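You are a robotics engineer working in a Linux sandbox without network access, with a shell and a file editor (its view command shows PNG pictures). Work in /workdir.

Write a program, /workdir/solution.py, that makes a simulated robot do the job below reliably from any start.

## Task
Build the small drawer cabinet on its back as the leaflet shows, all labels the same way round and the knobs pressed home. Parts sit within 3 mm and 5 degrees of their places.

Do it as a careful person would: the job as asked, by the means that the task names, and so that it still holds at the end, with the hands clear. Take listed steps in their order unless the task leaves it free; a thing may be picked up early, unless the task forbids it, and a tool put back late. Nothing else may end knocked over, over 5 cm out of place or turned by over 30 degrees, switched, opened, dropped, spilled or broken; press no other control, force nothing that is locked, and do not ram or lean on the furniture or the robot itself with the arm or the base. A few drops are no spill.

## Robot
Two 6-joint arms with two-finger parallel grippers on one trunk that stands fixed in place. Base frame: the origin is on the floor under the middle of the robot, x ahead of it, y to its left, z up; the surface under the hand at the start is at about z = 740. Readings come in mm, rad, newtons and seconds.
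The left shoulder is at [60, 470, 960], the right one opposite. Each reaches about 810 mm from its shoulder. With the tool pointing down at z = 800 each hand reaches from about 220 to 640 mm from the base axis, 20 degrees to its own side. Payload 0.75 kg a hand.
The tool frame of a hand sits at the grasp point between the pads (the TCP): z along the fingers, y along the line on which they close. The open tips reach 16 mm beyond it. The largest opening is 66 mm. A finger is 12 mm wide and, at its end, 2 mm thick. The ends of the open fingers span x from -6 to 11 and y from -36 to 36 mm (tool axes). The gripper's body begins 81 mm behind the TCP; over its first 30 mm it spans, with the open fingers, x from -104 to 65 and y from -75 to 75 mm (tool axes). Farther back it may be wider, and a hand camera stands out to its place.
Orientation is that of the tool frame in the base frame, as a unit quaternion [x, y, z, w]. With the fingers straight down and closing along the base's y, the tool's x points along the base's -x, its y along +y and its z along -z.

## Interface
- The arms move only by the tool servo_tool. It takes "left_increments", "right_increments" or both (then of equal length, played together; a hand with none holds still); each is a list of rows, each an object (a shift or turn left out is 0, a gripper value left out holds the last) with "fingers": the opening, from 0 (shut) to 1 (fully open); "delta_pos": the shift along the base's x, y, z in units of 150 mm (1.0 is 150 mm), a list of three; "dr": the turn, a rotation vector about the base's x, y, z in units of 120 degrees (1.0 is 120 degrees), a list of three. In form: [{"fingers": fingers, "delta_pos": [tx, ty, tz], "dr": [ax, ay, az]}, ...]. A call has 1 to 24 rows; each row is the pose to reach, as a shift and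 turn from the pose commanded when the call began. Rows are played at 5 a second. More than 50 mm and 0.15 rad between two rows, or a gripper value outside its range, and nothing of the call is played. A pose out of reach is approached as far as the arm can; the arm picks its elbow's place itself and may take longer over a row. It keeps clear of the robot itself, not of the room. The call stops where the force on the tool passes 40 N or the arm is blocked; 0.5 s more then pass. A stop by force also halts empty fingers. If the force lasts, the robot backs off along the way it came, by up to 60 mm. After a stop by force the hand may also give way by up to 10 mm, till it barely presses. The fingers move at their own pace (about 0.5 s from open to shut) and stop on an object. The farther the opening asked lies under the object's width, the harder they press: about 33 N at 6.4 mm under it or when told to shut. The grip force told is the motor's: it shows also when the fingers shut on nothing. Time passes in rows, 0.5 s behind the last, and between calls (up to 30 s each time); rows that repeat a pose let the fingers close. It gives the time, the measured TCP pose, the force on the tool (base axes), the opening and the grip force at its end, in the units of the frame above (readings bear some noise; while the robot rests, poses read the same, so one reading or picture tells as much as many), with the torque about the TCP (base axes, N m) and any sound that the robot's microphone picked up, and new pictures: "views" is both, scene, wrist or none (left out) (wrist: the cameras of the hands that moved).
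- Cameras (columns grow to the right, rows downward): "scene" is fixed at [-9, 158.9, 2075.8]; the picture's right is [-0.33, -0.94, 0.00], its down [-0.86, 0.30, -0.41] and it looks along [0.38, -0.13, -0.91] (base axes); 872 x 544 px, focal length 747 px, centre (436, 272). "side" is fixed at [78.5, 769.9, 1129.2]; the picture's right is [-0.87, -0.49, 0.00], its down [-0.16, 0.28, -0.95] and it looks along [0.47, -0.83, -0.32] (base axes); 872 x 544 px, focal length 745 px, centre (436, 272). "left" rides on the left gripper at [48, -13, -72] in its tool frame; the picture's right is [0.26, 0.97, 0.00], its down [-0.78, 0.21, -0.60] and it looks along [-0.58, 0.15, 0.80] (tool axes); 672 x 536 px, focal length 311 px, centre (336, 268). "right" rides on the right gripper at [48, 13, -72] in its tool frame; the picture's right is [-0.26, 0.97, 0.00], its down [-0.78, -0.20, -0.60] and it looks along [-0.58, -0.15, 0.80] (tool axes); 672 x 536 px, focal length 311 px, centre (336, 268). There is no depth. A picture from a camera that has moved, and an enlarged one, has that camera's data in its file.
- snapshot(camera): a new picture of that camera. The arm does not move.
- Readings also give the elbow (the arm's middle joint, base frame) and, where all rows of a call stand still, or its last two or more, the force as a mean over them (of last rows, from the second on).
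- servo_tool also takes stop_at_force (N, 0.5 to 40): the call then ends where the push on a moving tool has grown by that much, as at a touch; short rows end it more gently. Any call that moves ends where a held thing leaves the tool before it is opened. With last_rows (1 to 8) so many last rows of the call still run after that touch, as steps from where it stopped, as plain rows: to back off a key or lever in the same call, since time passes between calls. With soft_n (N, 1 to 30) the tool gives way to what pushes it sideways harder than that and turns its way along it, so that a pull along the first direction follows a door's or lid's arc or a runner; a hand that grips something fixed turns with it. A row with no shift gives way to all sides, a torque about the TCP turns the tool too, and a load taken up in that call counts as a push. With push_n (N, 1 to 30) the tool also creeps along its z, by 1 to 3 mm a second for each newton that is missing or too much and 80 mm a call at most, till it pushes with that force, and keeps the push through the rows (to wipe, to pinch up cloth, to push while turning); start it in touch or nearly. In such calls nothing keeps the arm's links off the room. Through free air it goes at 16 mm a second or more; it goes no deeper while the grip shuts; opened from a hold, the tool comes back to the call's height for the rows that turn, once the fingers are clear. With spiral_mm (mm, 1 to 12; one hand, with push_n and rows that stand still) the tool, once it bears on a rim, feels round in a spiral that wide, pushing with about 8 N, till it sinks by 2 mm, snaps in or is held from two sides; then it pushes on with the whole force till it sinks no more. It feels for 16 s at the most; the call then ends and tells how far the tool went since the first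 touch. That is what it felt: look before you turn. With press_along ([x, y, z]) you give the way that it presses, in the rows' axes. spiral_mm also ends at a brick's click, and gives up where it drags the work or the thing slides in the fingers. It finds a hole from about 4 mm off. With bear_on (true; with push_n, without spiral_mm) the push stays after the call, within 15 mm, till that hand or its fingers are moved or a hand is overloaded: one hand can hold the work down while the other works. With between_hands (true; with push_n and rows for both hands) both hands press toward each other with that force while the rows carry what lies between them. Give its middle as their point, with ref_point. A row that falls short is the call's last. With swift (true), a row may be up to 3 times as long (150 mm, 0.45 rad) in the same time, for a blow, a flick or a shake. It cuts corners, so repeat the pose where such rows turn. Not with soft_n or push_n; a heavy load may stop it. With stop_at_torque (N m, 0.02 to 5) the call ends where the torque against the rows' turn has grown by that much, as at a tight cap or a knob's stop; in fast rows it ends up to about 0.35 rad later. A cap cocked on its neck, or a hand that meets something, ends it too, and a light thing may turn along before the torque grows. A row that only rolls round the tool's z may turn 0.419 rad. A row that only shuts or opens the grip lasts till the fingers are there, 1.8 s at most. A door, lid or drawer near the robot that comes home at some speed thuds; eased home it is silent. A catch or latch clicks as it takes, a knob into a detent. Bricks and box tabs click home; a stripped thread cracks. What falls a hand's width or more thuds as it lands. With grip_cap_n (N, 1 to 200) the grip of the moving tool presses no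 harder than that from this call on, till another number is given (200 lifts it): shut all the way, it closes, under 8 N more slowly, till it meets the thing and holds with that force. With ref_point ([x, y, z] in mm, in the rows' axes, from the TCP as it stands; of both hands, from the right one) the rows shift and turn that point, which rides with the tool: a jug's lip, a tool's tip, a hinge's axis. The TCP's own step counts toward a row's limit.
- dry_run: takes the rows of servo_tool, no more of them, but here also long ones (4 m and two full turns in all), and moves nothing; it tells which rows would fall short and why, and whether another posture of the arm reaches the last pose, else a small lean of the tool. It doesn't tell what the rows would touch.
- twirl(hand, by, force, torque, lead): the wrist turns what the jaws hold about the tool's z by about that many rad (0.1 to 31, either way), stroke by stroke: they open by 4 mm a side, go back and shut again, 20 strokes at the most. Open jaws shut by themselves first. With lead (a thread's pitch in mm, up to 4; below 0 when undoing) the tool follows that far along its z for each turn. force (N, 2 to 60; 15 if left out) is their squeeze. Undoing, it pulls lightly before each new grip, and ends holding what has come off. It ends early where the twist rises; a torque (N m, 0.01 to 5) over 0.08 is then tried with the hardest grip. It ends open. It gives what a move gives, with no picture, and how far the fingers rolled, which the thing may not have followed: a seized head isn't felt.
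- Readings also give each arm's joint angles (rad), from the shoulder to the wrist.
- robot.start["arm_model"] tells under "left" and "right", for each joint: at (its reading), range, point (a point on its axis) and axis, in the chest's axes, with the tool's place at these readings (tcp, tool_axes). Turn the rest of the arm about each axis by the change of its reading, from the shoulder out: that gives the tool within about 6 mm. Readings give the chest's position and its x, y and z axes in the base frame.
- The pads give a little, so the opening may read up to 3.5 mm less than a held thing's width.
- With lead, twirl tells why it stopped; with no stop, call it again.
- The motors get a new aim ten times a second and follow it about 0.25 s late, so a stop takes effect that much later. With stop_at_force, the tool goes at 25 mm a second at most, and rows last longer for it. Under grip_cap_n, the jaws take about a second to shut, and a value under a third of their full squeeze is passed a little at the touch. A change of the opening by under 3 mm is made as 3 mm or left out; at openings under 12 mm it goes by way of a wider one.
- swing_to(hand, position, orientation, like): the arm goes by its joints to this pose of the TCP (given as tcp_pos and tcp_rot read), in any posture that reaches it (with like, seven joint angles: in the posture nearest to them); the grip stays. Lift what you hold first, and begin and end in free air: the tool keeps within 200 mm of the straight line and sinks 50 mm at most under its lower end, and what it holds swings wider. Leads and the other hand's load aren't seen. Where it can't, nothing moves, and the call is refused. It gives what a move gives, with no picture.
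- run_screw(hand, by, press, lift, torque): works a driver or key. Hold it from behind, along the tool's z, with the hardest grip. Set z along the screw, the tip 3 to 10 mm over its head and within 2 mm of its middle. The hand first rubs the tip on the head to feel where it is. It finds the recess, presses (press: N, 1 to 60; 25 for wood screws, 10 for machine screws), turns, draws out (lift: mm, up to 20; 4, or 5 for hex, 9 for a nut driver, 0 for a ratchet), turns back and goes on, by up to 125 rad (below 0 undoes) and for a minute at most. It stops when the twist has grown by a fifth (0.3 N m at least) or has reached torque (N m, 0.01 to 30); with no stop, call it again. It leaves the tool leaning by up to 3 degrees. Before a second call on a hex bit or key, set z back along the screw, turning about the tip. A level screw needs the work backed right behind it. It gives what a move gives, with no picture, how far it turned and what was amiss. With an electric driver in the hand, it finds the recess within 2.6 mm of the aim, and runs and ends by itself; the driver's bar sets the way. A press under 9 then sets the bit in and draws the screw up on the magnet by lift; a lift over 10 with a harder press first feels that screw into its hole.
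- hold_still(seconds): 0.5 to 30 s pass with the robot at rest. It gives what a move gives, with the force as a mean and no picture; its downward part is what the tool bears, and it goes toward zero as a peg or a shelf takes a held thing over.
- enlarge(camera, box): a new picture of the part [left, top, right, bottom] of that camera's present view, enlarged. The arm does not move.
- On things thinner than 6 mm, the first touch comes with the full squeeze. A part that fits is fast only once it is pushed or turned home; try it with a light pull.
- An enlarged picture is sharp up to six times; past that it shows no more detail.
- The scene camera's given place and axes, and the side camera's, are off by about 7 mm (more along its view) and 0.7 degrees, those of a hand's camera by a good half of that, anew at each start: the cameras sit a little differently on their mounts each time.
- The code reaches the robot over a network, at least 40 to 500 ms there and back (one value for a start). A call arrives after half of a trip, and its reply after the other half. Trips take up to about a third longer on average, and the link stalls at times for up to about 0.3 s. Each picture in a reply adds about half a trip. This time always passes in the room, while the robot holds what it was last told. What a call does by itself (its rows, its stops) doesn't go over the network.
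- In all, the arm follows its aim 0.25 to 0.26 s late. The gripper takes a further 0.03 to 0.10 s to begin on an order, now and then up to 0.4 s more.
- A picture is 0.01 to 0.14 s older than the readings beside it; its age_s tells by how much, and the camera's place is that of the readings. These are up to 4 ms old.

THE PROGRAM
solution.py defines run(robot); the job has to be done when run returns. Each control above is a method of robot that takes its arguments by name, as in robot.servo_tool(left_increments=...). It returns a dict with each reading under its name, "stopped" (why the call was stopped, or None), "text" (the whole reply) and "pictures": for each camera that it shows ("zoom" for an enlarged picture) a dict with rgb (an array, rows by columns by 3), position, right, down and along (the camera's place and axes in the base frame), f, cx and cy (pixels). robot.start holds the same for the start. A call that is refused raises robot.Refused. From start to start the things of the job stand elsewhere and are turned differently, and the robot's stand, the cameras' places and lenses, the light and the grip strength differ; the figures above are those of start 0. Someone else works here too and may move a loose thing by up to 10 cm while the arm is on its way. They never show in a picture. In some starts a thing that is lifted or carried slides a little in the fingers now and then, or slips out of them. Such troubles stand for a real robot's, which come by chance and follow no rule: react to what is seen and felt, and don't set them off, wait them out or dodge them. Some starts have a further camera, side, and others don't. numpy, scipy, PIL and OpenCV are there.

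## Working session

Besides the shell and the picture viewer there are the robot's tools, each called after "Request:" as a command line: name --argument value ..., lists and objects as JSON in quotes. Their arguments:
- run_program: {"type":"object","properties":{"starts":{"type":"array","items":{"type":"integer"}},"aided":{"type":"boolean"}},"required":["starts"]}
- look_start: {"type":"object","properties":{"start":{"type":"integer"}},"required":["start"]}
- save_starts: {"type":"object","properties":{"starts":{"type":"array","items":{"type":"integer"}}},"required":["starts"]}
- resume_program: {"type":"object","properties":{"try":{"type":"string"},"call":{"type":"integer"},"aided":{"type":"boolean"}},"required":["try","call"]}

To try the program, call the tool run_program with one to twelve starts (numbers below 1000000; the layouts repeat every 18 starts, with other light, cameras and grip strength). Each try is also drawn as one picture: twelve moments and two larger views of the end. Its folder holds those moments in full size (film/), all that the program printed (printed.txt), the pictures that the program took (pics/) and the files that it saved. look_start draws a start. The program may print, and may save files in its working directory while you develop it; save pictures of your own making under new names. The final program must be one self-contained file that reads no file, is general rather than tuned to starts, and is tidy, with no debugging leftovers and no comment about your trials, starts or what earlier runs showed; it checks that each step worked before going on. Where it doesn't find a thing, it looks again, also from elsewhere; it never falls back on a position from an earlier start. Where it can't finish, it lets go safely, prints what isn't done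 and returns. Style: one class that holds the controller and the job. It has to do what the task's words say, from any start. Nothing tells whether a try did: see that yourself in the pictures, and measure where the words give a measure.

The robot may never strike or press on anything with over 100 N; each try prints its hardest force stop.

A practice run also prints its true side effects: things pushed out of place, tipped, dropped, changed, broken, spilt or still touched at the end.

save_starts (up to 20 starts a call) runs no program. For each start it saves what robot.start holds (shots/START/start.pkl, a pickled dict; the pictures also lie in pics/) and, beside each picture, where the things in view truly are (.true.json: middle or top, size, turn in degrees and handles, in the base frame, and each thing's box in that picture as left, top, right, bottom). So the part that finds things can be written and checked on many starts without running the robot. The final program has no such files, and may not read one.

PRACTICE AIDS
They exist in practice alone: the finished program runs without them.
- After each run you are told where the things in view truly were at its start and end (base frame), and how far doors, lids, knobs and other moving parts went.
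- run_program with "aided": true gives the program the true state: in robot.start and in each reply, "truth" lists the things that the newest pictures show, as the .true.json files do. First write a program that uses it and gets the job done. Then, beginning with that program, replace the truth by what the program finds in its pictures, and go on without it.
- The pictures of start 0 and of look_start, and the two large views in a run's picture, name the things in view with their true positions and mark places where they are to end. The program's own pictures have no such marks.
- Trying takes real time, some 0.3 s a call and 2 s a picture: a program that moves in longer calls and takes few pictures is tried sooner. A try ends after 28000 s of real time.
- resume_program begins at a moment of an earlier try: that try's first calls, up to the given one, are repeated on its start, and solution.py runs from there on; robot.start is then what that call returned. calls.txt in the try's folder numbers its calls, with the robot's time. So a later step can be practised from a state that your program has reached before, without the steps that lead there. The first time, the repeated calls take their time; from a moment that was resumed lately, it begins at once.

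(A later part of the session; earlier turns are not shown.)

View /workdir/v/scenes0.png

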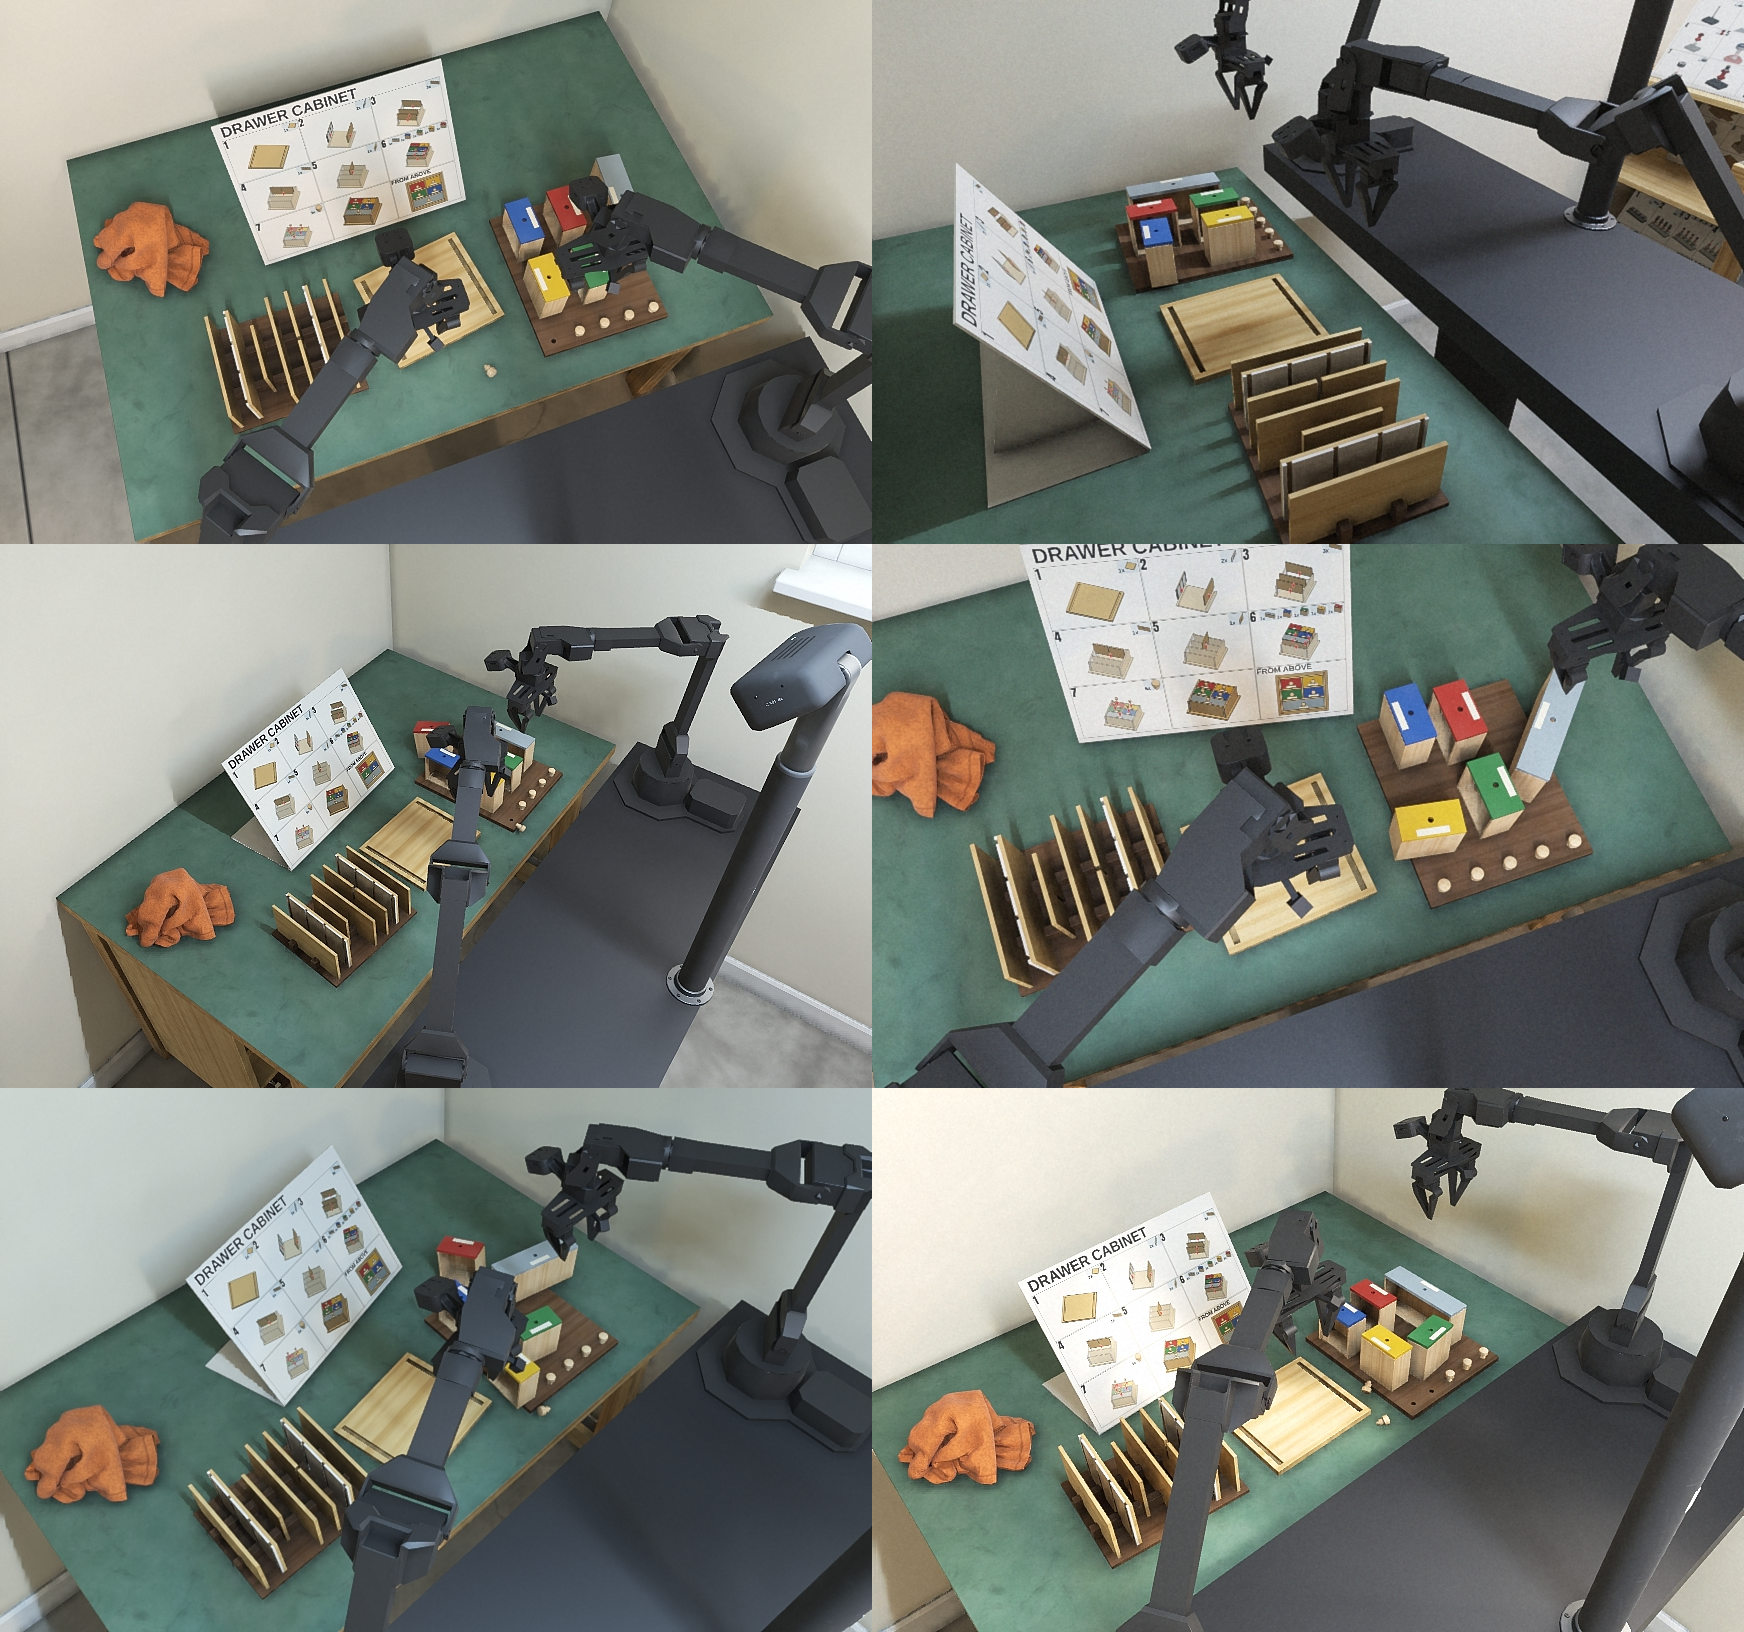

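```bash
cd /workdir; python3 -c "
import json,glob,pickle
for s in range(7,18):
    seen={}
    for f in sorted(glob.glob(f'shots/{s}/pics/*.true.json')):
        for t in json.load(open(f))['things']:
            seen[(t['name'],tuple(t['centre']))]=t
    print('== start',s)
    for k in sorted(seen):
        t=seen[k]
        if 'plain' in t['name'] or 'housed' in t['name'] or 'short' in t['name']: continue
        print('   ',t['name'][:8],[int(c) for c in t['centre']],t['yaw'],t['tilt'],end=';')
    print()
" 
```

```text
== start 7
    blue dra [546, -210, 796] 0.0 0;    green dr [395, -354, 796] -80.0 0;    grooved  [472, 8, 746] -91.0 0;    red draw [578, -304, 796] 16.0 0;    slotted  [490, 237, 792] -6.0 0;    wide dra [540, -399, 796] -16.0 0;    wooden k [326, -72, 748] -141.0 73;    wooden k [332, -295, 758] 90.0 0;    wooden k [332, -195, 758] 90.0 0;    yellow d [405, -208, 796] -104.0 0;
== start 8
    blue dra [546, -210, 796] 0.0 0;    green dr [424, -295, 796] 0.0 0;    grooved  [453, 4, 746] -94.0 0;    red draw [546, -295, 796] 0.0 0;    slotted  [470, 239, 792] 0.0 0;    wide dra [466, -408, 796] -144.0 0;    wooden k [295, -173, 749] 167.0 90;    wooden k [332, -295, 758] 90.0 0;    wooden k [611, -135, 748] 9.0 73;    yellow d [384, -122, 775] -140.0 90;
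== start 9
    blue dra [546, -210, 796] 0.0 0;    green dr [407, -397, 796] 31.0 0;    grooved  [513, -6, 746] 92.0 0;    red draw [635, -284, 792] -18.0 11;    slotted  [497, 241, 792] 8.0 0;    wide dra [562, -398, 796] -8.0 0;    wooden k [332, -295, 758] 90.0 0;    wooden k [332, -245, 758] 90.0 0;    wooden k [332, -195, 758] 90.0 0;    yellow d [398, -170, 796] 1.0 0;
== start 10
    blue dra [599, -275, 796] -2.0 0;    green dr [474, -356, 796] -2.0 0;    grooved  [506, -30, 746] -90.0 0;    red draw [596, -360, 796] -2.0 0;    slotted  [520, 189, 792] 0.0 0;    wide dra [531, -443, 796] -2.0 0;    wooden k [382, -352, 758] 88.0 0;    wooden k [384, -302, 758] 88.0 0;    wooden k [386, -252, 758] 88.0 0;    yellow d [521, -176, 771] 153.0 83;
== start 11
    blue dra [602, -224, 796] -6.0 0;    green dr [472, -296, 796] -6.0 0;    grooved  [509, 6, 746] -84.0 0;    red draw [593, -309, 796] -6.0 0;    slotted  [516, 239, 792] 1.0 0;    wide dra [524, -387, 796] -6.0 0;    wooden k [380, -287, 758] 84.0 0;    wooden k [386, -237, 758] 84.0 0;    wooden k [391, -187, 758] 84.0 0;    yellow d [481, -212, 796] 174.0 0;
== start 12
    blue dra [604, -267, 796] 0.0 0;    green dr [493, -345, 796] -106.0 0;    grooved  [526, -68, 746] -90.0 0;    red draw [708, -381, 784] -107.0 0;    slotted  [520, 189, 792] 0.0 0;    wide dra [544, -438, 796] 0.0 0;    wooden k [389, -254, 758] 90.0 0;    wooden k [390, -354, 758] 90.0 0;    wooden k [390, -304, 758] 90.0 0;    yellow d [493, -220, 796] 73.0 0;
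== start 13
    blue dra [545, -248, 796] 17.0 0;    green dr [424, -295, 796] 0.0 0;    grooved  [532, 3, 746] 8.0 0;    red draw [665, -344, 763] -88.0 89;    slotted  [487, 240, 792] -1.0 0;    wide dra [485, -380, 796] 0.0 0;    wooden k [332, -295, 758] 90.0 0;    wooden k [332, -245, 758] 90.0 0;    wooden k [332, -195, 758] 90.0 0;    yellow d [378, -95, 763] -180.0 90;
== start 14
    blue dra [560, -273, 796] 108.0 0;    green dr [430, -351, 796] 2.0 0;    grooved  [521, -64, 746] 84.0 0;    red draw [691, -333, 763] 134.0 90;    slotted  [498, 190, 792] -1.0 0;    wide dra [473, -437, 796] 15.0 0;    wooden k [334, -254, 758] 92.0 0;    wooden k [336, -304, 758] 92.0 0;    wooden k [338, -354, 758] 92.0 0;    yellow d [427, -266, 796] -178.0 0;
== start 15
    blue dra [546, -210, 796] 0.0 0;    green dr [424, -295, 796] 0.0 0;    grooved  [490, 3, 746] -5.0 0;    red draw [546, -295, 796] 0.0 0;    slotted  [469, 239, 792] 1.0 0;    wide dra [503, -409, 796] 161.0 0;    wooden k [301, -303, 753] 175.0 114;    wooden k [332, -295, 758] 90.0 0;    wooden k [332, -195, 758] 90.0 0;    yellow d [436, -195, 796] 68.0 0;
== start 16
    blue dra [496, -210, 796] 0.0 0;    green dr [431, -297, 796] -44.0 0;    grooved  [466, -13, 746] 108.0 0;    red draw [581, -311, 792] -179.0 13;    slotted  [420, 239, 792] 0.0 0;    wide dra [435, -380, 796] 0.0 0;    wooden k [282, -295, 758] 90.0 0;    wooden k [282, -245, 758] 90.0 0;    wooden k [282, -195, 758] 90.0 0;    yellow d [374, -210, 796] 180.0 0;
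== start 17
    blue dra [559, -219, 796] -5.0 0;    green dr [430, -294, 796] -5.0 0;    grooved  [447, -16, 746] -89.0 0;    red draw [656, -313, 790] -172.0 10;    slotted  [475, 240, 792] 9.0 0;    wide dra [484, -384, 796] -5.0 0;    wooden k [339, -287, 758] 85.0 0;    wooden k [343, -237, 758] 85.0 0;    wooden k [347, -187, 758] 85.0 0;    yellow d [437, -210, 796] 175.0 0;
```

View /workdir/v/scenes1.png

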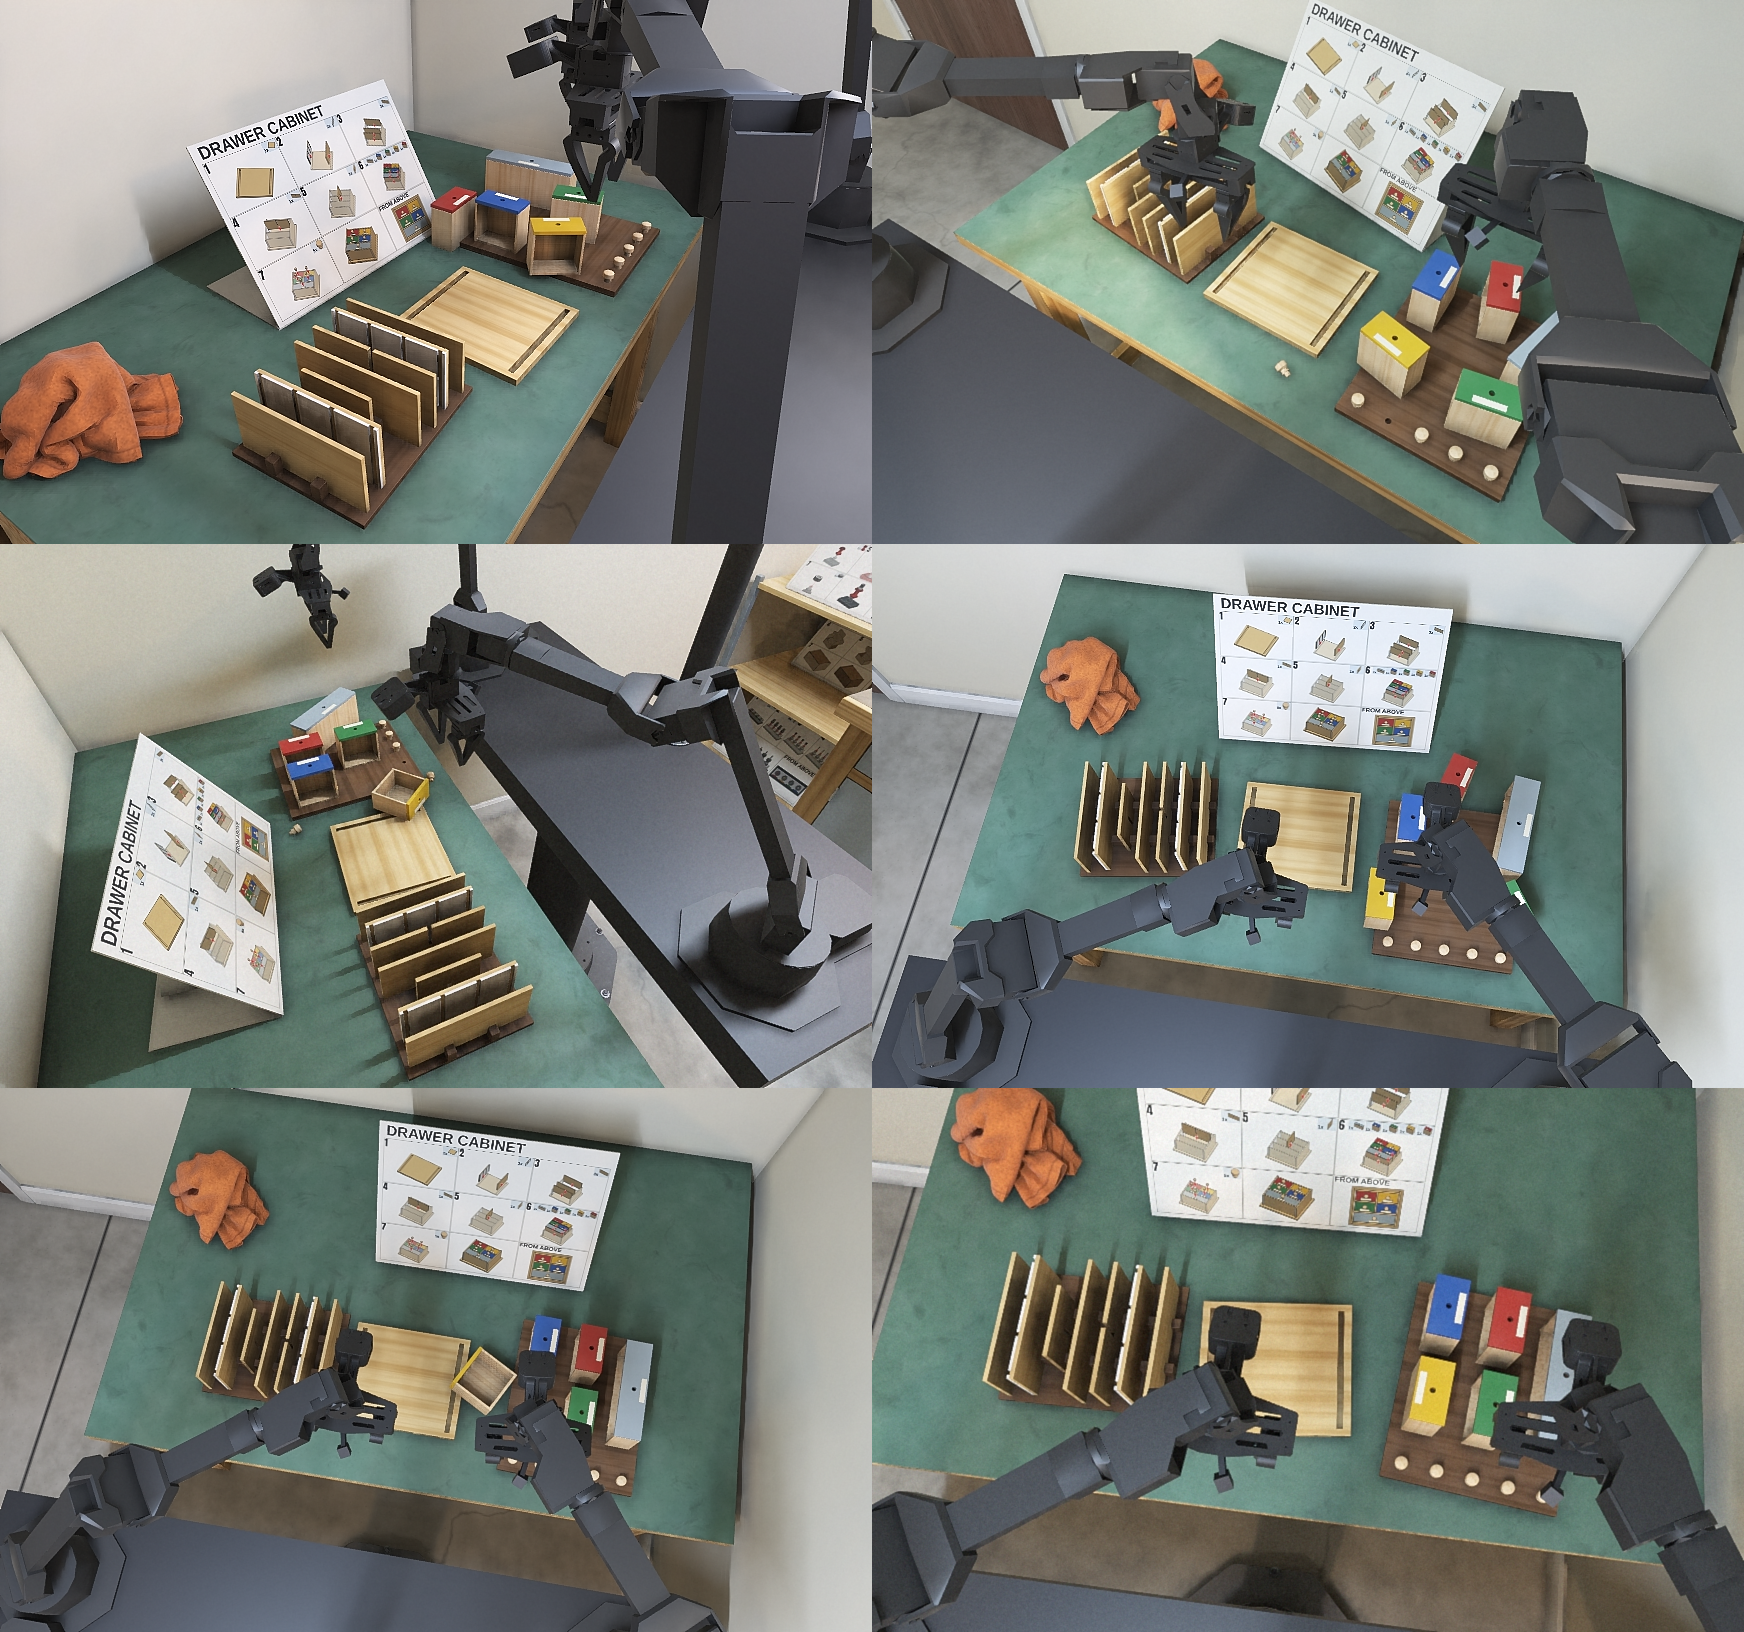

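View /workdir/v/scenes2.png

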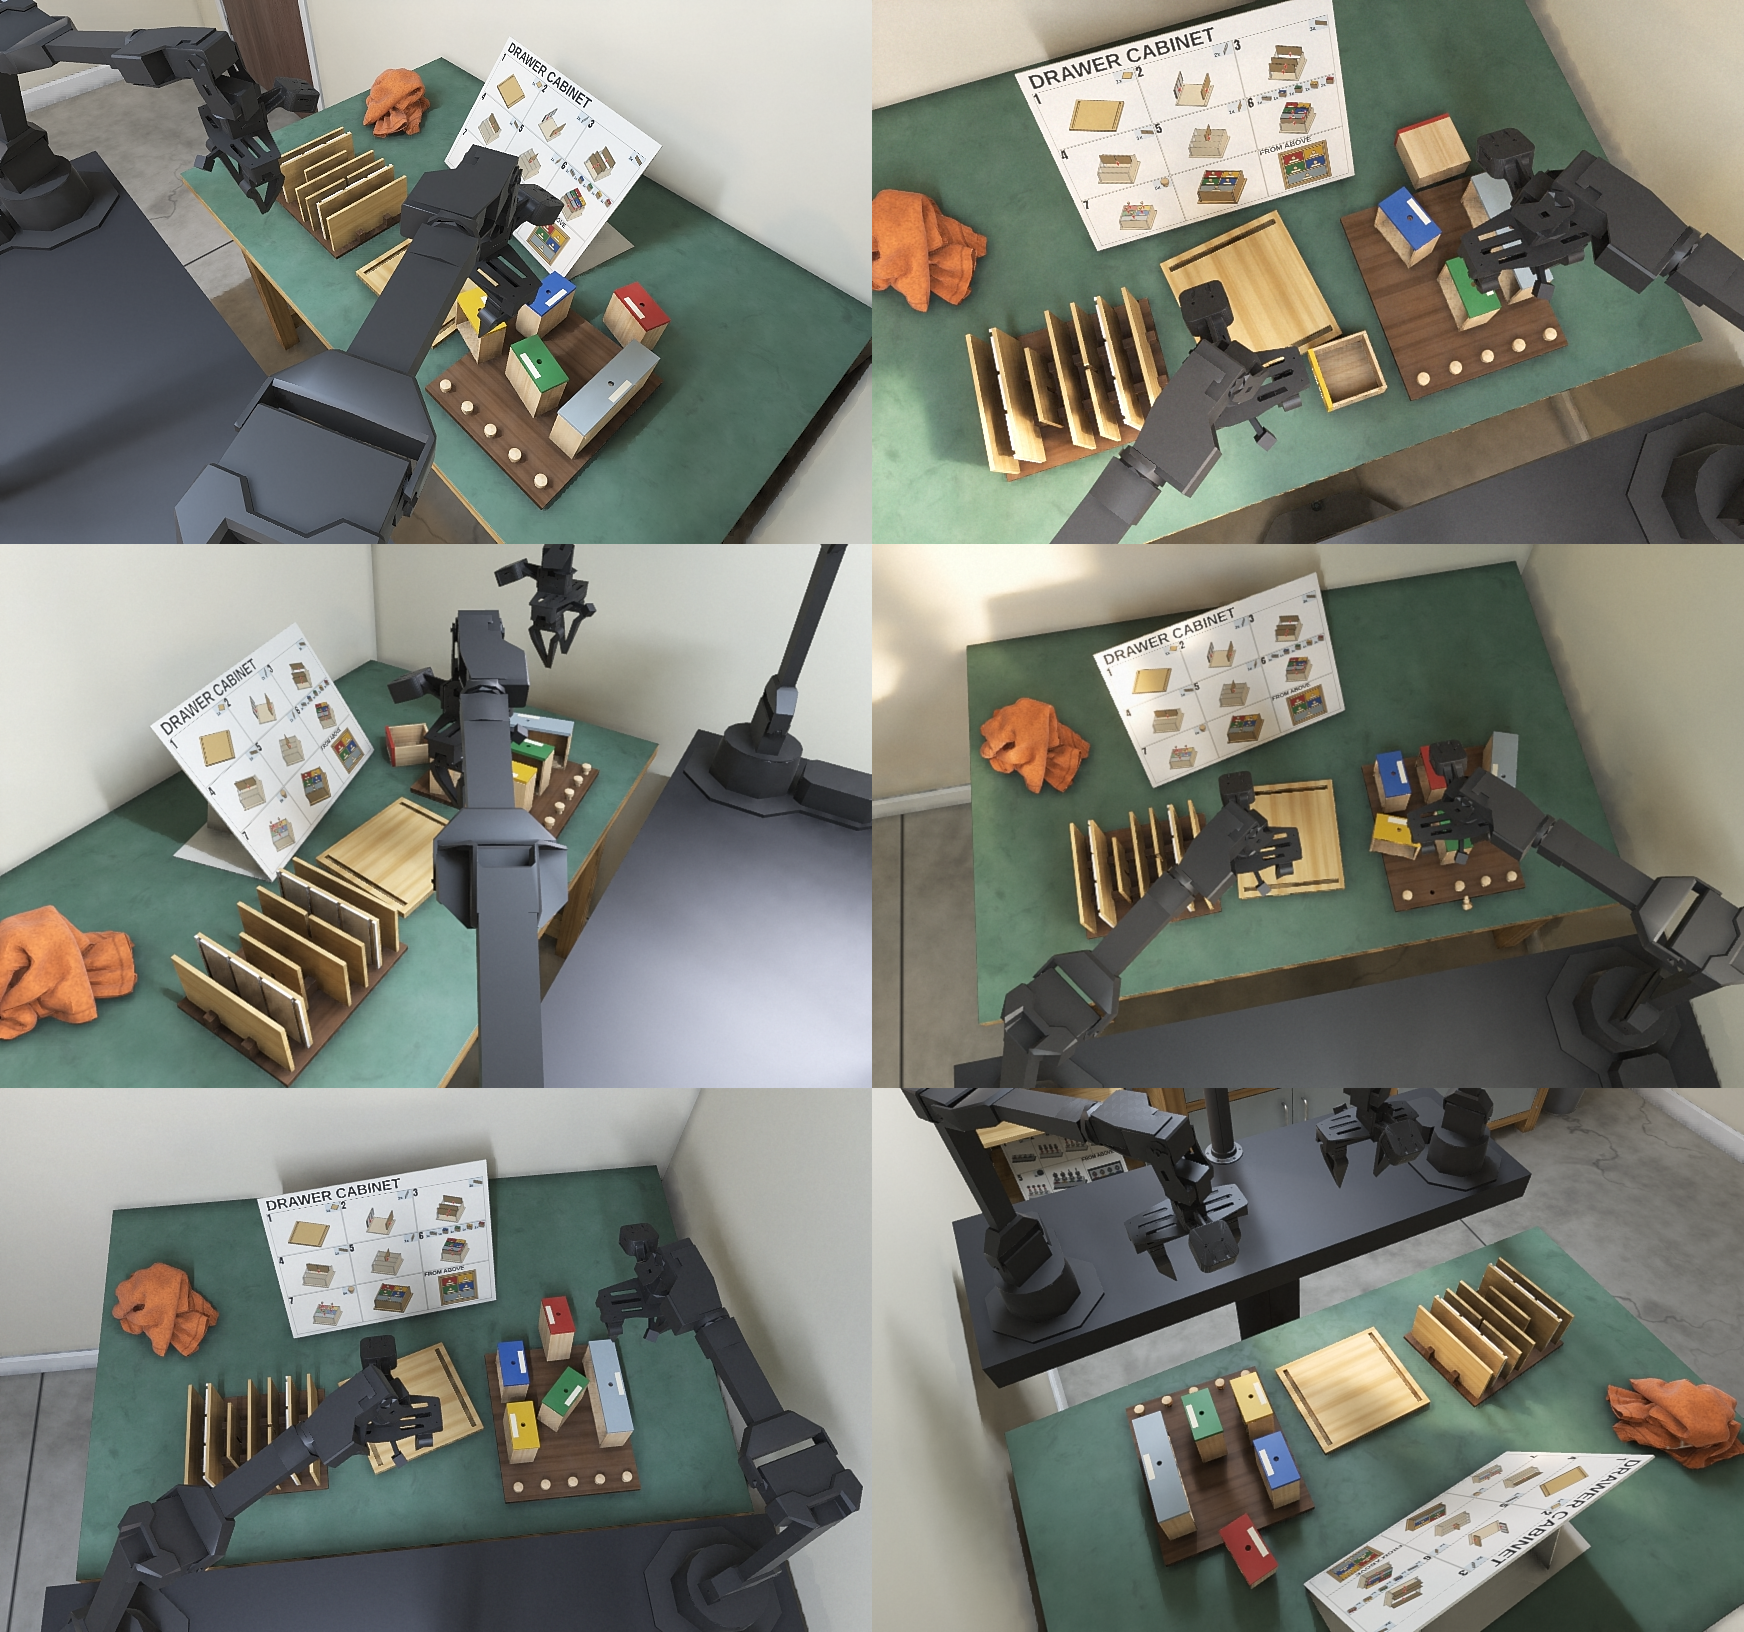

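```bash
cd /workdir; cat > solution.py <<'EOF'
import numpy as np, json
def run(robot):
    print({k:type(v) for k,v in robot.start.items()})
    print(json.dumps(robot.start.get('truth'))[:3000])
    print([m for m in dir(robot) if not m.startswith('_')])
    r=robot.enlarge(camera='scene', box=[1010-872,0,1360-872,250])
    for b in [[150,70,290,160],[250,40,390,130],[350,20,490,110],[180,120,320,210],[270,100,410,190],[350,70,490,160],[200,170,340,260],[290,140,430,230],[370,120,510,210]]:
        r=robot.enlarge(camera='scene', box=b)
    print(r['text'])
EOF
```

```text
(no output)
```

Request:
run_program --starts '[13]' --aided true

```text
start 13: the program ran to its end; ended at 1 s after 10 calls; force stops 0; side effects: none; picture: runs/002_start13/film.png
truly, at the start (base frame, mm): grooved back board middle [532.0, 3.0, 746.0], turned 8.0 degrees; housed side panel middle [489.0, 348.0, 796.0], turned -1.0 degrees; housed side panel middle [486.0, 204.0, 796.0], turned -1.0 degrees; slotted panel middle [487.0, 240.0, 792.0], turned -1.0 degrees; short upright middle [488.0, 312.0, 792.0], turned -1.0 degrees; plain panel middle [490.0, 384.0, 792.0], turned -1.0 degrees; plain panel middle [488.0, 276.0, 792.0], turned -1.0 degrees; plain panel middle [486.0, 168.0, 792.0], turned -1.0 degrees; red drawer box middle [665.0, -344.0, 763.0], turned -88.0 degrees; yellow drawer box middle [378.0, -95.0, 763.0], turned -180.0 degrees; green drawer box middle [424.0, -295.0, 796.0], turned 0.0 degrees; blue drawer box middle [545.0, -248.0, 796.0], turned 17.0 degrees; wide drawer box middle [485.0, -380.0, 796.0], turned 0.0 degrees; wooden knob middle [332.0, -195.0, 758.0], turned 90.0 degrees; wooden knob middle [332.0, -245.0, 758.0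], turned 90.0 degrees; wooden knob middle [332.0, -295.0, 758.0], turned 90.0 degrees
truly, at the end (base frame, mm): grooved back board middle [532.0, 3.0, 746.0], turned 8.0 degrees; housed side panel middle [489.0, 348.0, 796.0], turned -1.0 degrees; housed side panel middle [486.0, 204.0, 796.0], turned -1.0 degrees; slotted panel middle [487.0, 240.0, 792.0], turned -1.0 degrees; short upright middle [488.0, 312.0, 792.0], turned -1.0 degrees; plain panel middle [490.0, 384.0, 792.0], turned -1.0 degrees; plain panel middle [488.0, 276.0, 792.0], turned -1.0 degrees; plain panel middle [486.0, 168.0, 792.0], turned -1.0 degrees; red drawer box middle [665.0, -344.0, 763.0], turned -88.0 degrees; yellow drawer box middle [378.0, -95.0, 763.0], turned -180.0 degrees; green drawer box middle [424.0, -295.0, 796.0], turned 0.0 degrees; blue drawer box middle [545.0, -248.0, 796.0], turned 17.0 degrees; wide drawer box middle [485.0, -380.0, 796.0], turned 0.0 degrees; wooden knob middle [332.0, -195.0, 758.0], turned 90.0 degrees; wooden knob middle [332.0, -245.0, 758.0], turned 90.0 degrees; wooden knob middle [332.0, -295.0, 758.0], turned 90.0 degrees
sition': <class 'list'>, 'chest axes': <class 'list'>, 'truth': <class 'list'>, 'pictures': <class 'dict'>, 'arm_model': <class 'dict'>}
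[{"name": "grooved back board", "centre": [532.0, 3.0, 746.0], "size": [222.0, 198.0, 12.0], "yaw": 8.0, "tilt": 0, "foot_top_z": [740.0, 752.0]}, {"name": "housed side panel", "centre": [489.0, 348.0, 796.0], "size": [178.0, 9.0, 96.0], "yaw": -1.0, "tilt": 0, "foot_top_z": [748.0, 844.0]}, {"name": "housed side panel", "centre": [486.0, 204.0, 796.0], "size": [178.0, 9.0, 96.0], "yaw": -1.0, "tilt": 0, "foot_top_z": [748.0, 844.0]}, {"name": "slotted panel", "centre": [487.0, 240.0, 792.0], "size": [187.0, 6.0, 88.0], "yaw": -1.0, "tilt": 0, "foot_top_z": [748.0, 836.0]}, {"name": "short upright", "centre": [488.0, 312.0, 792.0], "size": [101.0, 6.0, 88.0], "yaw": -1.0, "tilt": 0, "foot_top_z": [748.0, 836.0]}, {"name": "plain panel", "centre": [490.0, 384.0, 792.0], "size": [187.0, 6.0, 88.0], "yaw": -1.0, "tilt": 0, "foot_top_z": [748.0, 836.0]}, {"name": "plain panel", "centre": [488.0, 276.0, 792.0], "size": [187.0, 6.0, 88.0], "yaw": -1.0, "tilt": 0, "foot_top_z": [748.0, 836.0]}, {"name": "plain panel", "centre": [486.0, 168.0, 792.0], "size": [187.0, 6.0, 88.0], "yaw": -1.0, "tilt": 0, "foot_top_z": [748.0, 836.0]}, {"name": "red drawer box", "centre": [665.0, -344.0, 763.0], "size": [87.0, 47.0, 88.0], "yaw": -88.0, "tilt": 89, "foot_top_z": [738.0, 787.0]}, {"name": "yellow drawer box", "centre": [378.0, -95.0, 763.0], "size": [87.0, 47.0, 88.0], "yaw": -180.0, "tilt": 90, "foot_top_z": [740.0, 787.0]}, {"name": "green drawer box", "centre": [424.0, -295.0, 796.0], "size": [87.0, 47.0, 88.0], "yaw": 0.0, "tilt": 0, "foot_top_z": [752.0, 840.0]}, {"name": "blue drawer box", "centre": [545.0, -248.0, 796.0], "size": [87.0, 47.0, 88.0], "yaw": 17.0, "tilt": 0, "foot_top_z": [752.0, 840.0]}, {"name": "wide drawer box", "centre": [485.0, -380.0, 796.0], "size": [181.0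, 47.0, 88.0], "yaw": 0.0, "tilt": 0, "foot_top_z": [752.0, 840.0]}, {"name": "wooden knob", "centre": [332.0, -195.0, 758.0], "size": [18.0, 18.0, 24.0], "yaw": 90.0, "tilt": 0, "foot_top_z": [746.0, 770.0]}, {"name": "wooden knob", "centre": [332.0, -245.0, 758.0], "size": [18.0, 18.0, 24.0], "yaw": 90.0, "tilt": 0, "foot_top_z": [746.0, 770.0]}, {"name": "wooden knob", "centre": [332.0, -295.0, 758.0], "size": [18.0, 18.0, 24.0], "yaw": 90.0, "tilt": 0, "foot_top_z": [746.0, 770.0]}]
['Refused', 'start']
6.04 times; it has an f, cx and cy of its own
```

Request:
save_starts --starts '[18,26,31,32,46,1000,5005]'

```text
shots/18: start.pkl, pics/000_scene.true.json, pics/000_right.true.json, pics/000_left.true.json, pics/000_side.true.json
shots/26: start.pkl, pics/000_scene.true.json, pics/000_right.true.json, pics/000_left.true.json, pics/000_side.true.json
shots/31: start.pkl, pics/000_scene.true.json, pics/000_right.true.json, pics/000_left.true.json, pics/000_side.true.json
shots/32: start.pkl, pics/000_scene.true.json, pics/000_right.true.json, pics/000_left.true.json, pics/000_side.true.json
shots/46: start.pkl, pics/000_scene.true.json, pics/000_right.true.json, pics/000_left.true.json, pics/000_side.true.json
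shots/1000: start.pkl, pics/000_scene.true.json, pics/000_right.true.json, pics/000_left.true.json, pics/000_side.true.json
shots/5005: start.pkl, pics/000_scene.true.json, pics/000_right.true.json, pics/000_left.true.json, pics/000_side.true.json
```

```bash
cd /workdir; python3 -c "
import json,glob,pickle
for s in [0,18,8,26,13,31,14,32,10,46,1000,1,5005]:
    seen={}
    for f in sorted(glob.glob(f'shots/{s}/pics/*.true.json')):
        for t in json.load(open(f))['things']:
            seen[(t['name'],tuple(t['centre']))]=t
    st=pickle.load(open(f'shots/{s}/start.pkl','rb'))
    print('== start',s,s%18,list(st['pictures']),st['pictures']['scene']['position'],st['left_tcp_pos'])
    for k in sorted(seen):
        t=seen[k]
        if 'plain' in t['name'] or 'housed' in t['name'] or 'short' in t['name'] or 'knob' in t['name']: continue
        print(t['name'][:4],[int(c) for c in t['centre']],t['yaw'],t['tilt'],end=';')
    print()
"; ls runs/002_start13 runs/002_start13/*; cat runs/002_start13/calls.txt | head
```

```text
== start 0 0 ['scene', 'right', 'left', 'side'] [  -9.   158.9 2075.8] [346.2, 63.9, 1030.1]
blue [553, -218, 796] -1.0 0;gree [429, -301, 796] -1.0 0;groo [500, -9, 746] -81.0 0;red  [551, -303, 796] -1.0 0;slot [470, 239, 792] 0.0 0;wide [540, -413, 796] 173.0 0;yell [431, -216, 796] 179.0 0;
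== start 18 0 ['scene', 'right', 'left', 'side'] [ 217.7   50.1 1791.9] [341.8, 85.1, 990.2]
blue [553, -218, 796] -1.0 0;gree [429, -301, 796] -1.0 0;groo [500, -9, 746] -81.0 0;red  [551, -303, 796] -1.0 0;slot [470, 239, 792] 0.0 0;wide [539, -413, 796] 173.0 0;yell [431, -216, 796] 179.0 0;
== start 8 8 ['scene', 'right', 'left', 'side'] [ 615.4  637.  1497.8] [349.6, 43.4, 1003.1]
blue [546, -210, 796] 0.0 0;gree [424, -295, 796] 0.0 0;groo [453, 4, 746] -94.0 0;red  [546, -295, 796] 0.0 0;slot [470, 239, 792] 0.0 0;wide [466, -408, 796] -144.0 0;yell [384, -122, 775] -140.0 90;
== start 26 8 ['scene', 'right', 'left', 'side'] [ 316.1  575.8 1569.2] [282.5, 60.1, 1047.9]
blue [546, -210, 796] 0.0 0;gree [424, -295, 796] 0.0 0;groo [453, 4, 746] -94.0 0;red  [546, -295, 796] 0.0 0;slot [470, 239, 792] 0.0 0;wide [466, -408, 796] -144.0 0;yell [384, -122, 775] -140.0 90;
== start 13 13 ['scene', 'right', 'left', 'side'] [ 223.5   23.1 1797.4] [347.7, 50.3, 970.6]
blue [545, -248, 796] 17.0 0;gree [424, -295, 796] 0.0 0;groo [532, 3, 746] 8.0 0;red  [665, -344, 763] -88.0 89;slot [487, 240, 792] -1.0 0;wide [485, -380, 796] 0.0 0;yell [378, -95, 763] -180.0 90;
== start 31 13 ['scene', 'right', 'left', 'side'] [ 710.   730.5 1400.2] [350.2, 35.4, 1007.9]
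blue [545, -248, 796] 17.0 0;gree [424, -295, 796] 0.0 0;groo [532, 3, 746] 8.0 0;red  [665, -344, 763] -88.0 89;slot [487, 240, 792] -1.0 0;wide [485, -380, 796] 0.0 0;yell [378, -95, 763] -180.0 90;
== start 14 14 ['scene', 'right', 'left', 'side'] [  60.2  571.2 1455.2] [352.0, 4.2, 996.4]
blue [560, -273, 796] 108.0 0;gree [430, -351, 796] 2.0 0;groo [521, -64, 746] 84.0 0;red  [691, -333, 763] 134.0 90;slot [498, 190, 792] -1.0 0;wide [473, -437, 796] 15.0 0;yell [427, -266, 796] -178.0 0;
== start 32 14 ['scene', 'right', 'left', 'side'] [  26.7  517.  1489.6] [286.2, 31.5, 1054.1]
blue [560, -273, 796] 108.0 0;gree [430, -351, 796] 2.0 0;groo [521, -64, 746] 84.0 0;red  [691, -333, 763] 134.0 90;slot [498, 190, 792] -1.0 0;wide [473, -437, 796] 15.0 0;yell [427, -266, 796] -178.0 0;
== start 10 10 ['scene', 'right', 'left', 'side'] [ 140.2 -153.7 2111.4] [351.9, 21.0, 1013.2]
blue [599, -275, 796] -2.0 0;gree [474, -356, 796] -2.0 0;groo [506, -30, 746] -90.0 0;red  [596, -360, 796] -2.0 0;slot [520, 189, 792] 0.0 0;wide [531, -443, 796] -2.0 0;yell [521, -176, 771] 153.0 83;
== start 46 10 ['scene', 'right', 'left', 'side'] [  69.7  510.5 1940.2] [348.3, 51.8, 987.8]
blue [599, -276, 796] -2.0 0;gree [474, -356, 796] -2.0 0;groo [506, -30, 746] -90.0 0;red  [595, -360, 796] -2.0 0;slot [520, 189, 792] 0.0 0;wide [531, -443, 796] -2.0 0;yell [521, -176, 771] 153.0 83;
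== start 1000 10 ['scene', 'right', 'left', 'side'] [ 173.1  632.5 1379.6] [288.6, -0.4, 1042.2]
blue [599, -276, 796] -2.0 0;gree [474, -356, 796] -2.0 0;groo [506, -30, 746] -90.0 0;red  [595, -360, 796] -2.0 0;slot [520, 189, 792] 0.0 0;wide [531, -443, 796] -2.0 0;yell [521, -176, 771] 153.0 83;
== start 1 1 ['scene', 'right', 'left', 'side'] [ 693.2  612.  1361.3] [287.3, -15.0, 974.2]
blue [509, -315, 796] 80.0 0;gree [372, -396, 796] -4.0 0;groo [434, -117, 746] -1.0 0;red  [493, -405, 796] -4.0 0;slot [430, 140, 792] -6.0 0;wide [426, -485, 796] -4.0 0;yell [378, -311, 796] 176.0 0;
== start 5005 1 ['scene', 'right', 'left', 'side'] [ 210.6  -26.9 1790.8] [285.5, -33.0, 977.2]
blue [509, -315, 796] 80.0 0;gree [372, -396, 796] -4.0 0;groo [434, -117, 746] -1.0 0;red  [493, -405, 796] -4.0 0;slot [430, 140, 792] -6.0 0;wide [426, -485, 796] -4.0 0;yell [378, -311, 796] 176.0 0;
runs/002_start13/calls.txt
runs/002_start13/film.png
runs/002_start13/printed.txt
runs/002_start13/solution.py

runs/002_start13:
calls.txt
film
film.png
pics
printed.txt
solution.py

runs/002_start13/film:
00_0s.png
01_0s.png
02_0s.png
03_0s.png
04_0s.png
05_0s.png
06_1s.png
07_1s.png
08_1s.png
09_1s.png
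10_1s.png
11_1s.png

runs/002_start13/pics:
000_left.json
000_left.png
000_right.json
000_right.png
000_scene.json
000_scene.png
000_side.json
000_side.png
001_zoom.json
001_zoom.png
002_zoom.json
002_zoom.png
003_zoom.json
003_zoom.png
004_zoom.json
004_zoom.png
005_zoom.json
005_zoom.png
006_zoom.json
006_zoom.png
007_zoom.json
007_zoom.png
008_zoom.json
008_zoom.png
009_zoom.json
009_zoom.png
010_zoom.json
010_zoom.png
1 0.1 s enlarge
2 0.2 s enlarge
3 0.4 s enlarge
4 0.5 s enlarge
5 0.7 s enlarge
6 0.8 s enlarge
7 0.9 s enlarge
8 1.1 s enlarge
9 1.2 s enlarge
10 1.4 s enlarge
```

```bash
cd /workdir; python3 -c "
from PIL import Image
W=Image.new('RGB',(560*3,360*3))
for i in range(9):
    im=Image.open(f'runs/002_start13/pics/{i+2:03d}_zoom.png'); print(im.size); W.paste(im.resize((560,360),Image.LANCZOS),((i%3)*560,(i//3)*360))
W.save('v/leaf.png')
"
```

```text
(872, 544)
(872, 544)
(872, 544)
(872, 544)
(872, 544)
(872, 544)
(872, 544)
(872, 544)
(872, 544)
```

View /workdir/v/leaf.png

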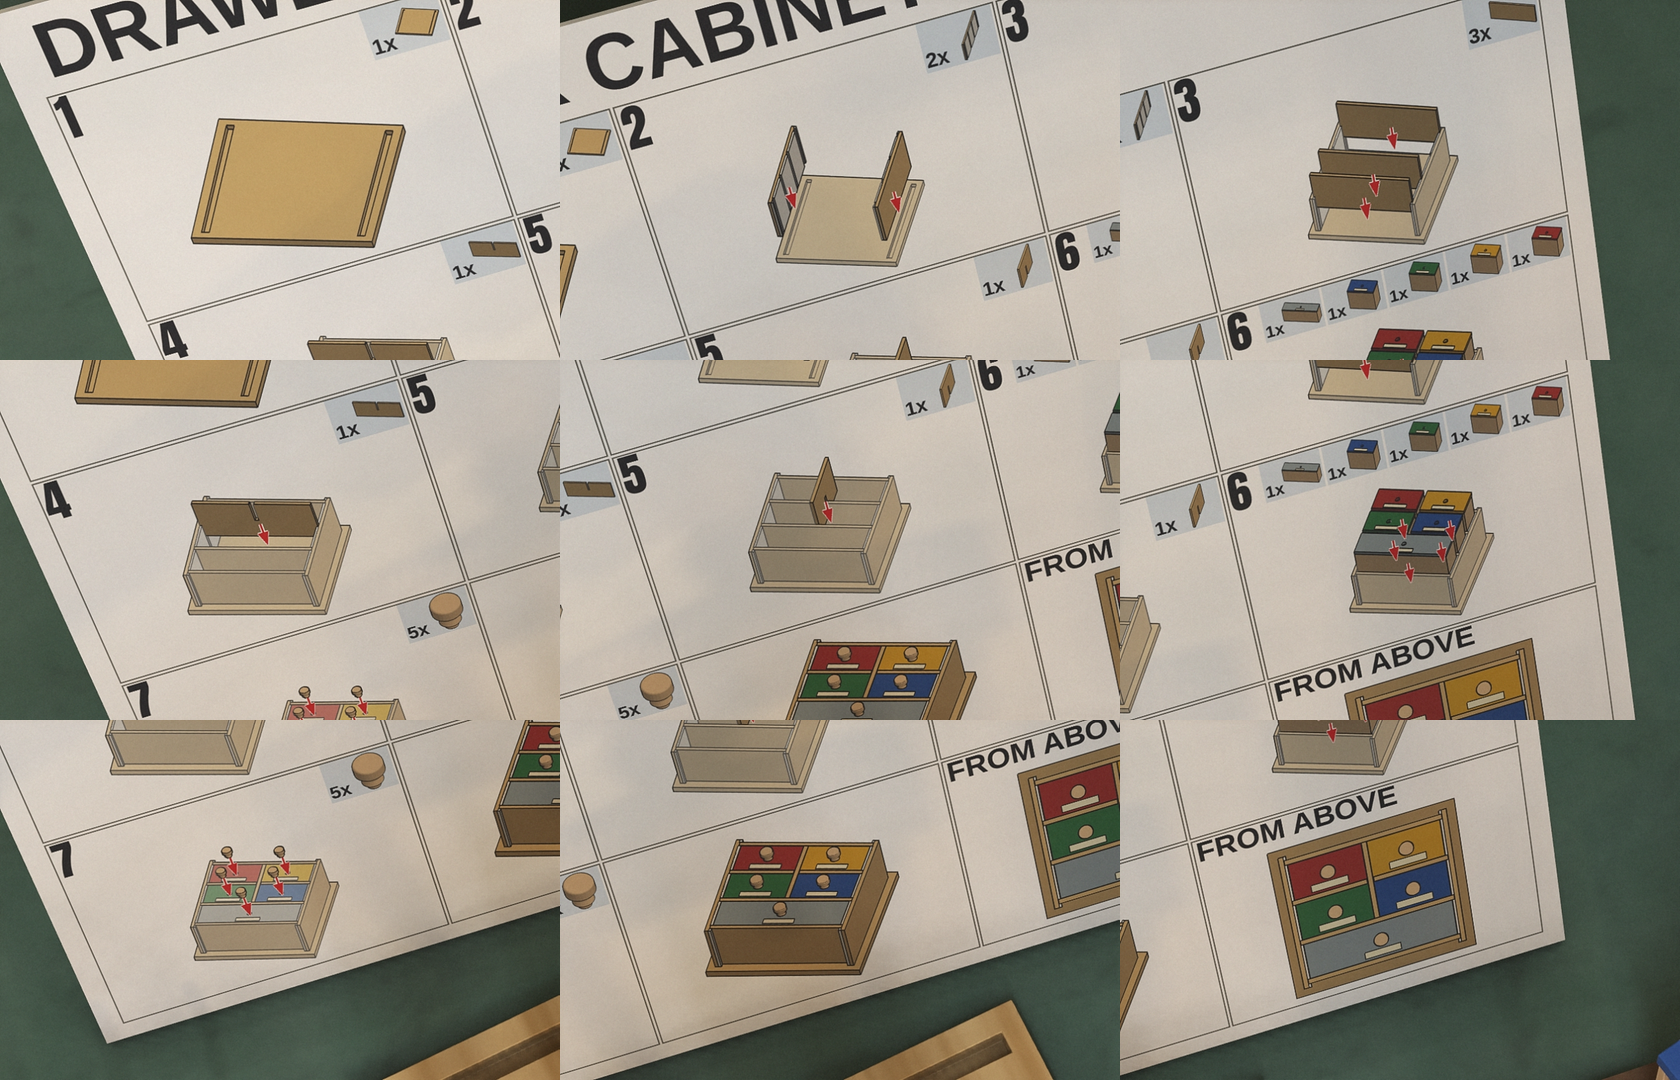

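```bash
cd /workdir
cat > solution.py <<'EOF'
import numpy as np, json, time
from scipy.spatial.transform import Rotation as Rot
def run(robot):
    s=robot.start
    cmd={h:(np.array(s[h+'_tcp_pos']),Rot.from_quat(s[h+'_tcp_rot'])) for h in ('left','right')}
    def move(h,p,R,views='none',f=None,hold=2,**kw):
        p0,R0=cmd[h]; d=np.array(p)-p0; w=(R*R0.inv()).as_rotvec()
        n=int(max(1,np.ceil(np.linalg.norm(d)/30),np.ceil(np.linalg.norm(w)/0.12)))
        rows=[dict(delta_pos=list(d*min(i,n)/n/150),dr=list(w*min(i,n)/n/np.radians(120))) for i in range(1,n+1+hold)]
        if f is not None:
            for r in rows: r['fingers']=f
        r=robot.servo_tool(**{h+'_increments':rows},views=views,**kw)
        cmd[h]=(np.array(p,float),R)
        e=(Rot.from_quat(r[h+'_tcp_rot'])*R.inv()).as_rotvec()
        print(h,'err',np.round(np.array(r[h+'_tcp_pos'])-p,1),np.degrees(e).round(2),r[h+'_contact_force'],r['stopped'],r['clock'])
        return r
    D=Rot.from_quat([0,1,0,0])
    def yaw(a): return Rot.from_euler('z',a,degrees=True)*D
    r=move('right',[400,-300,960],D,views='wrist')
    print(r['text']); print(list(r))
    robot.enlarge(camera='right',box=[220,90,450,280])
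    r=move('left',[400,270,930],D,views='wrist')
    robot.enlarge(camera='left',box=[200,130,470,340])
    r=move('left',[440,420,900],yaw(-90),views='wrist')
    robot.enlarge(camera='left',box=[200,130,470,340])
    r=move('left',[440,130,900],yaw(90),views='wrist')
    robot.enlarge(camera='left',box=[200,130,470,340])
    r=move('left',[400,0,900],D,views='both')
    print(r['text'])
    for c in ('side',):
        robot.snapshot(camera=c)
EOF
```

```text
(no output)
```

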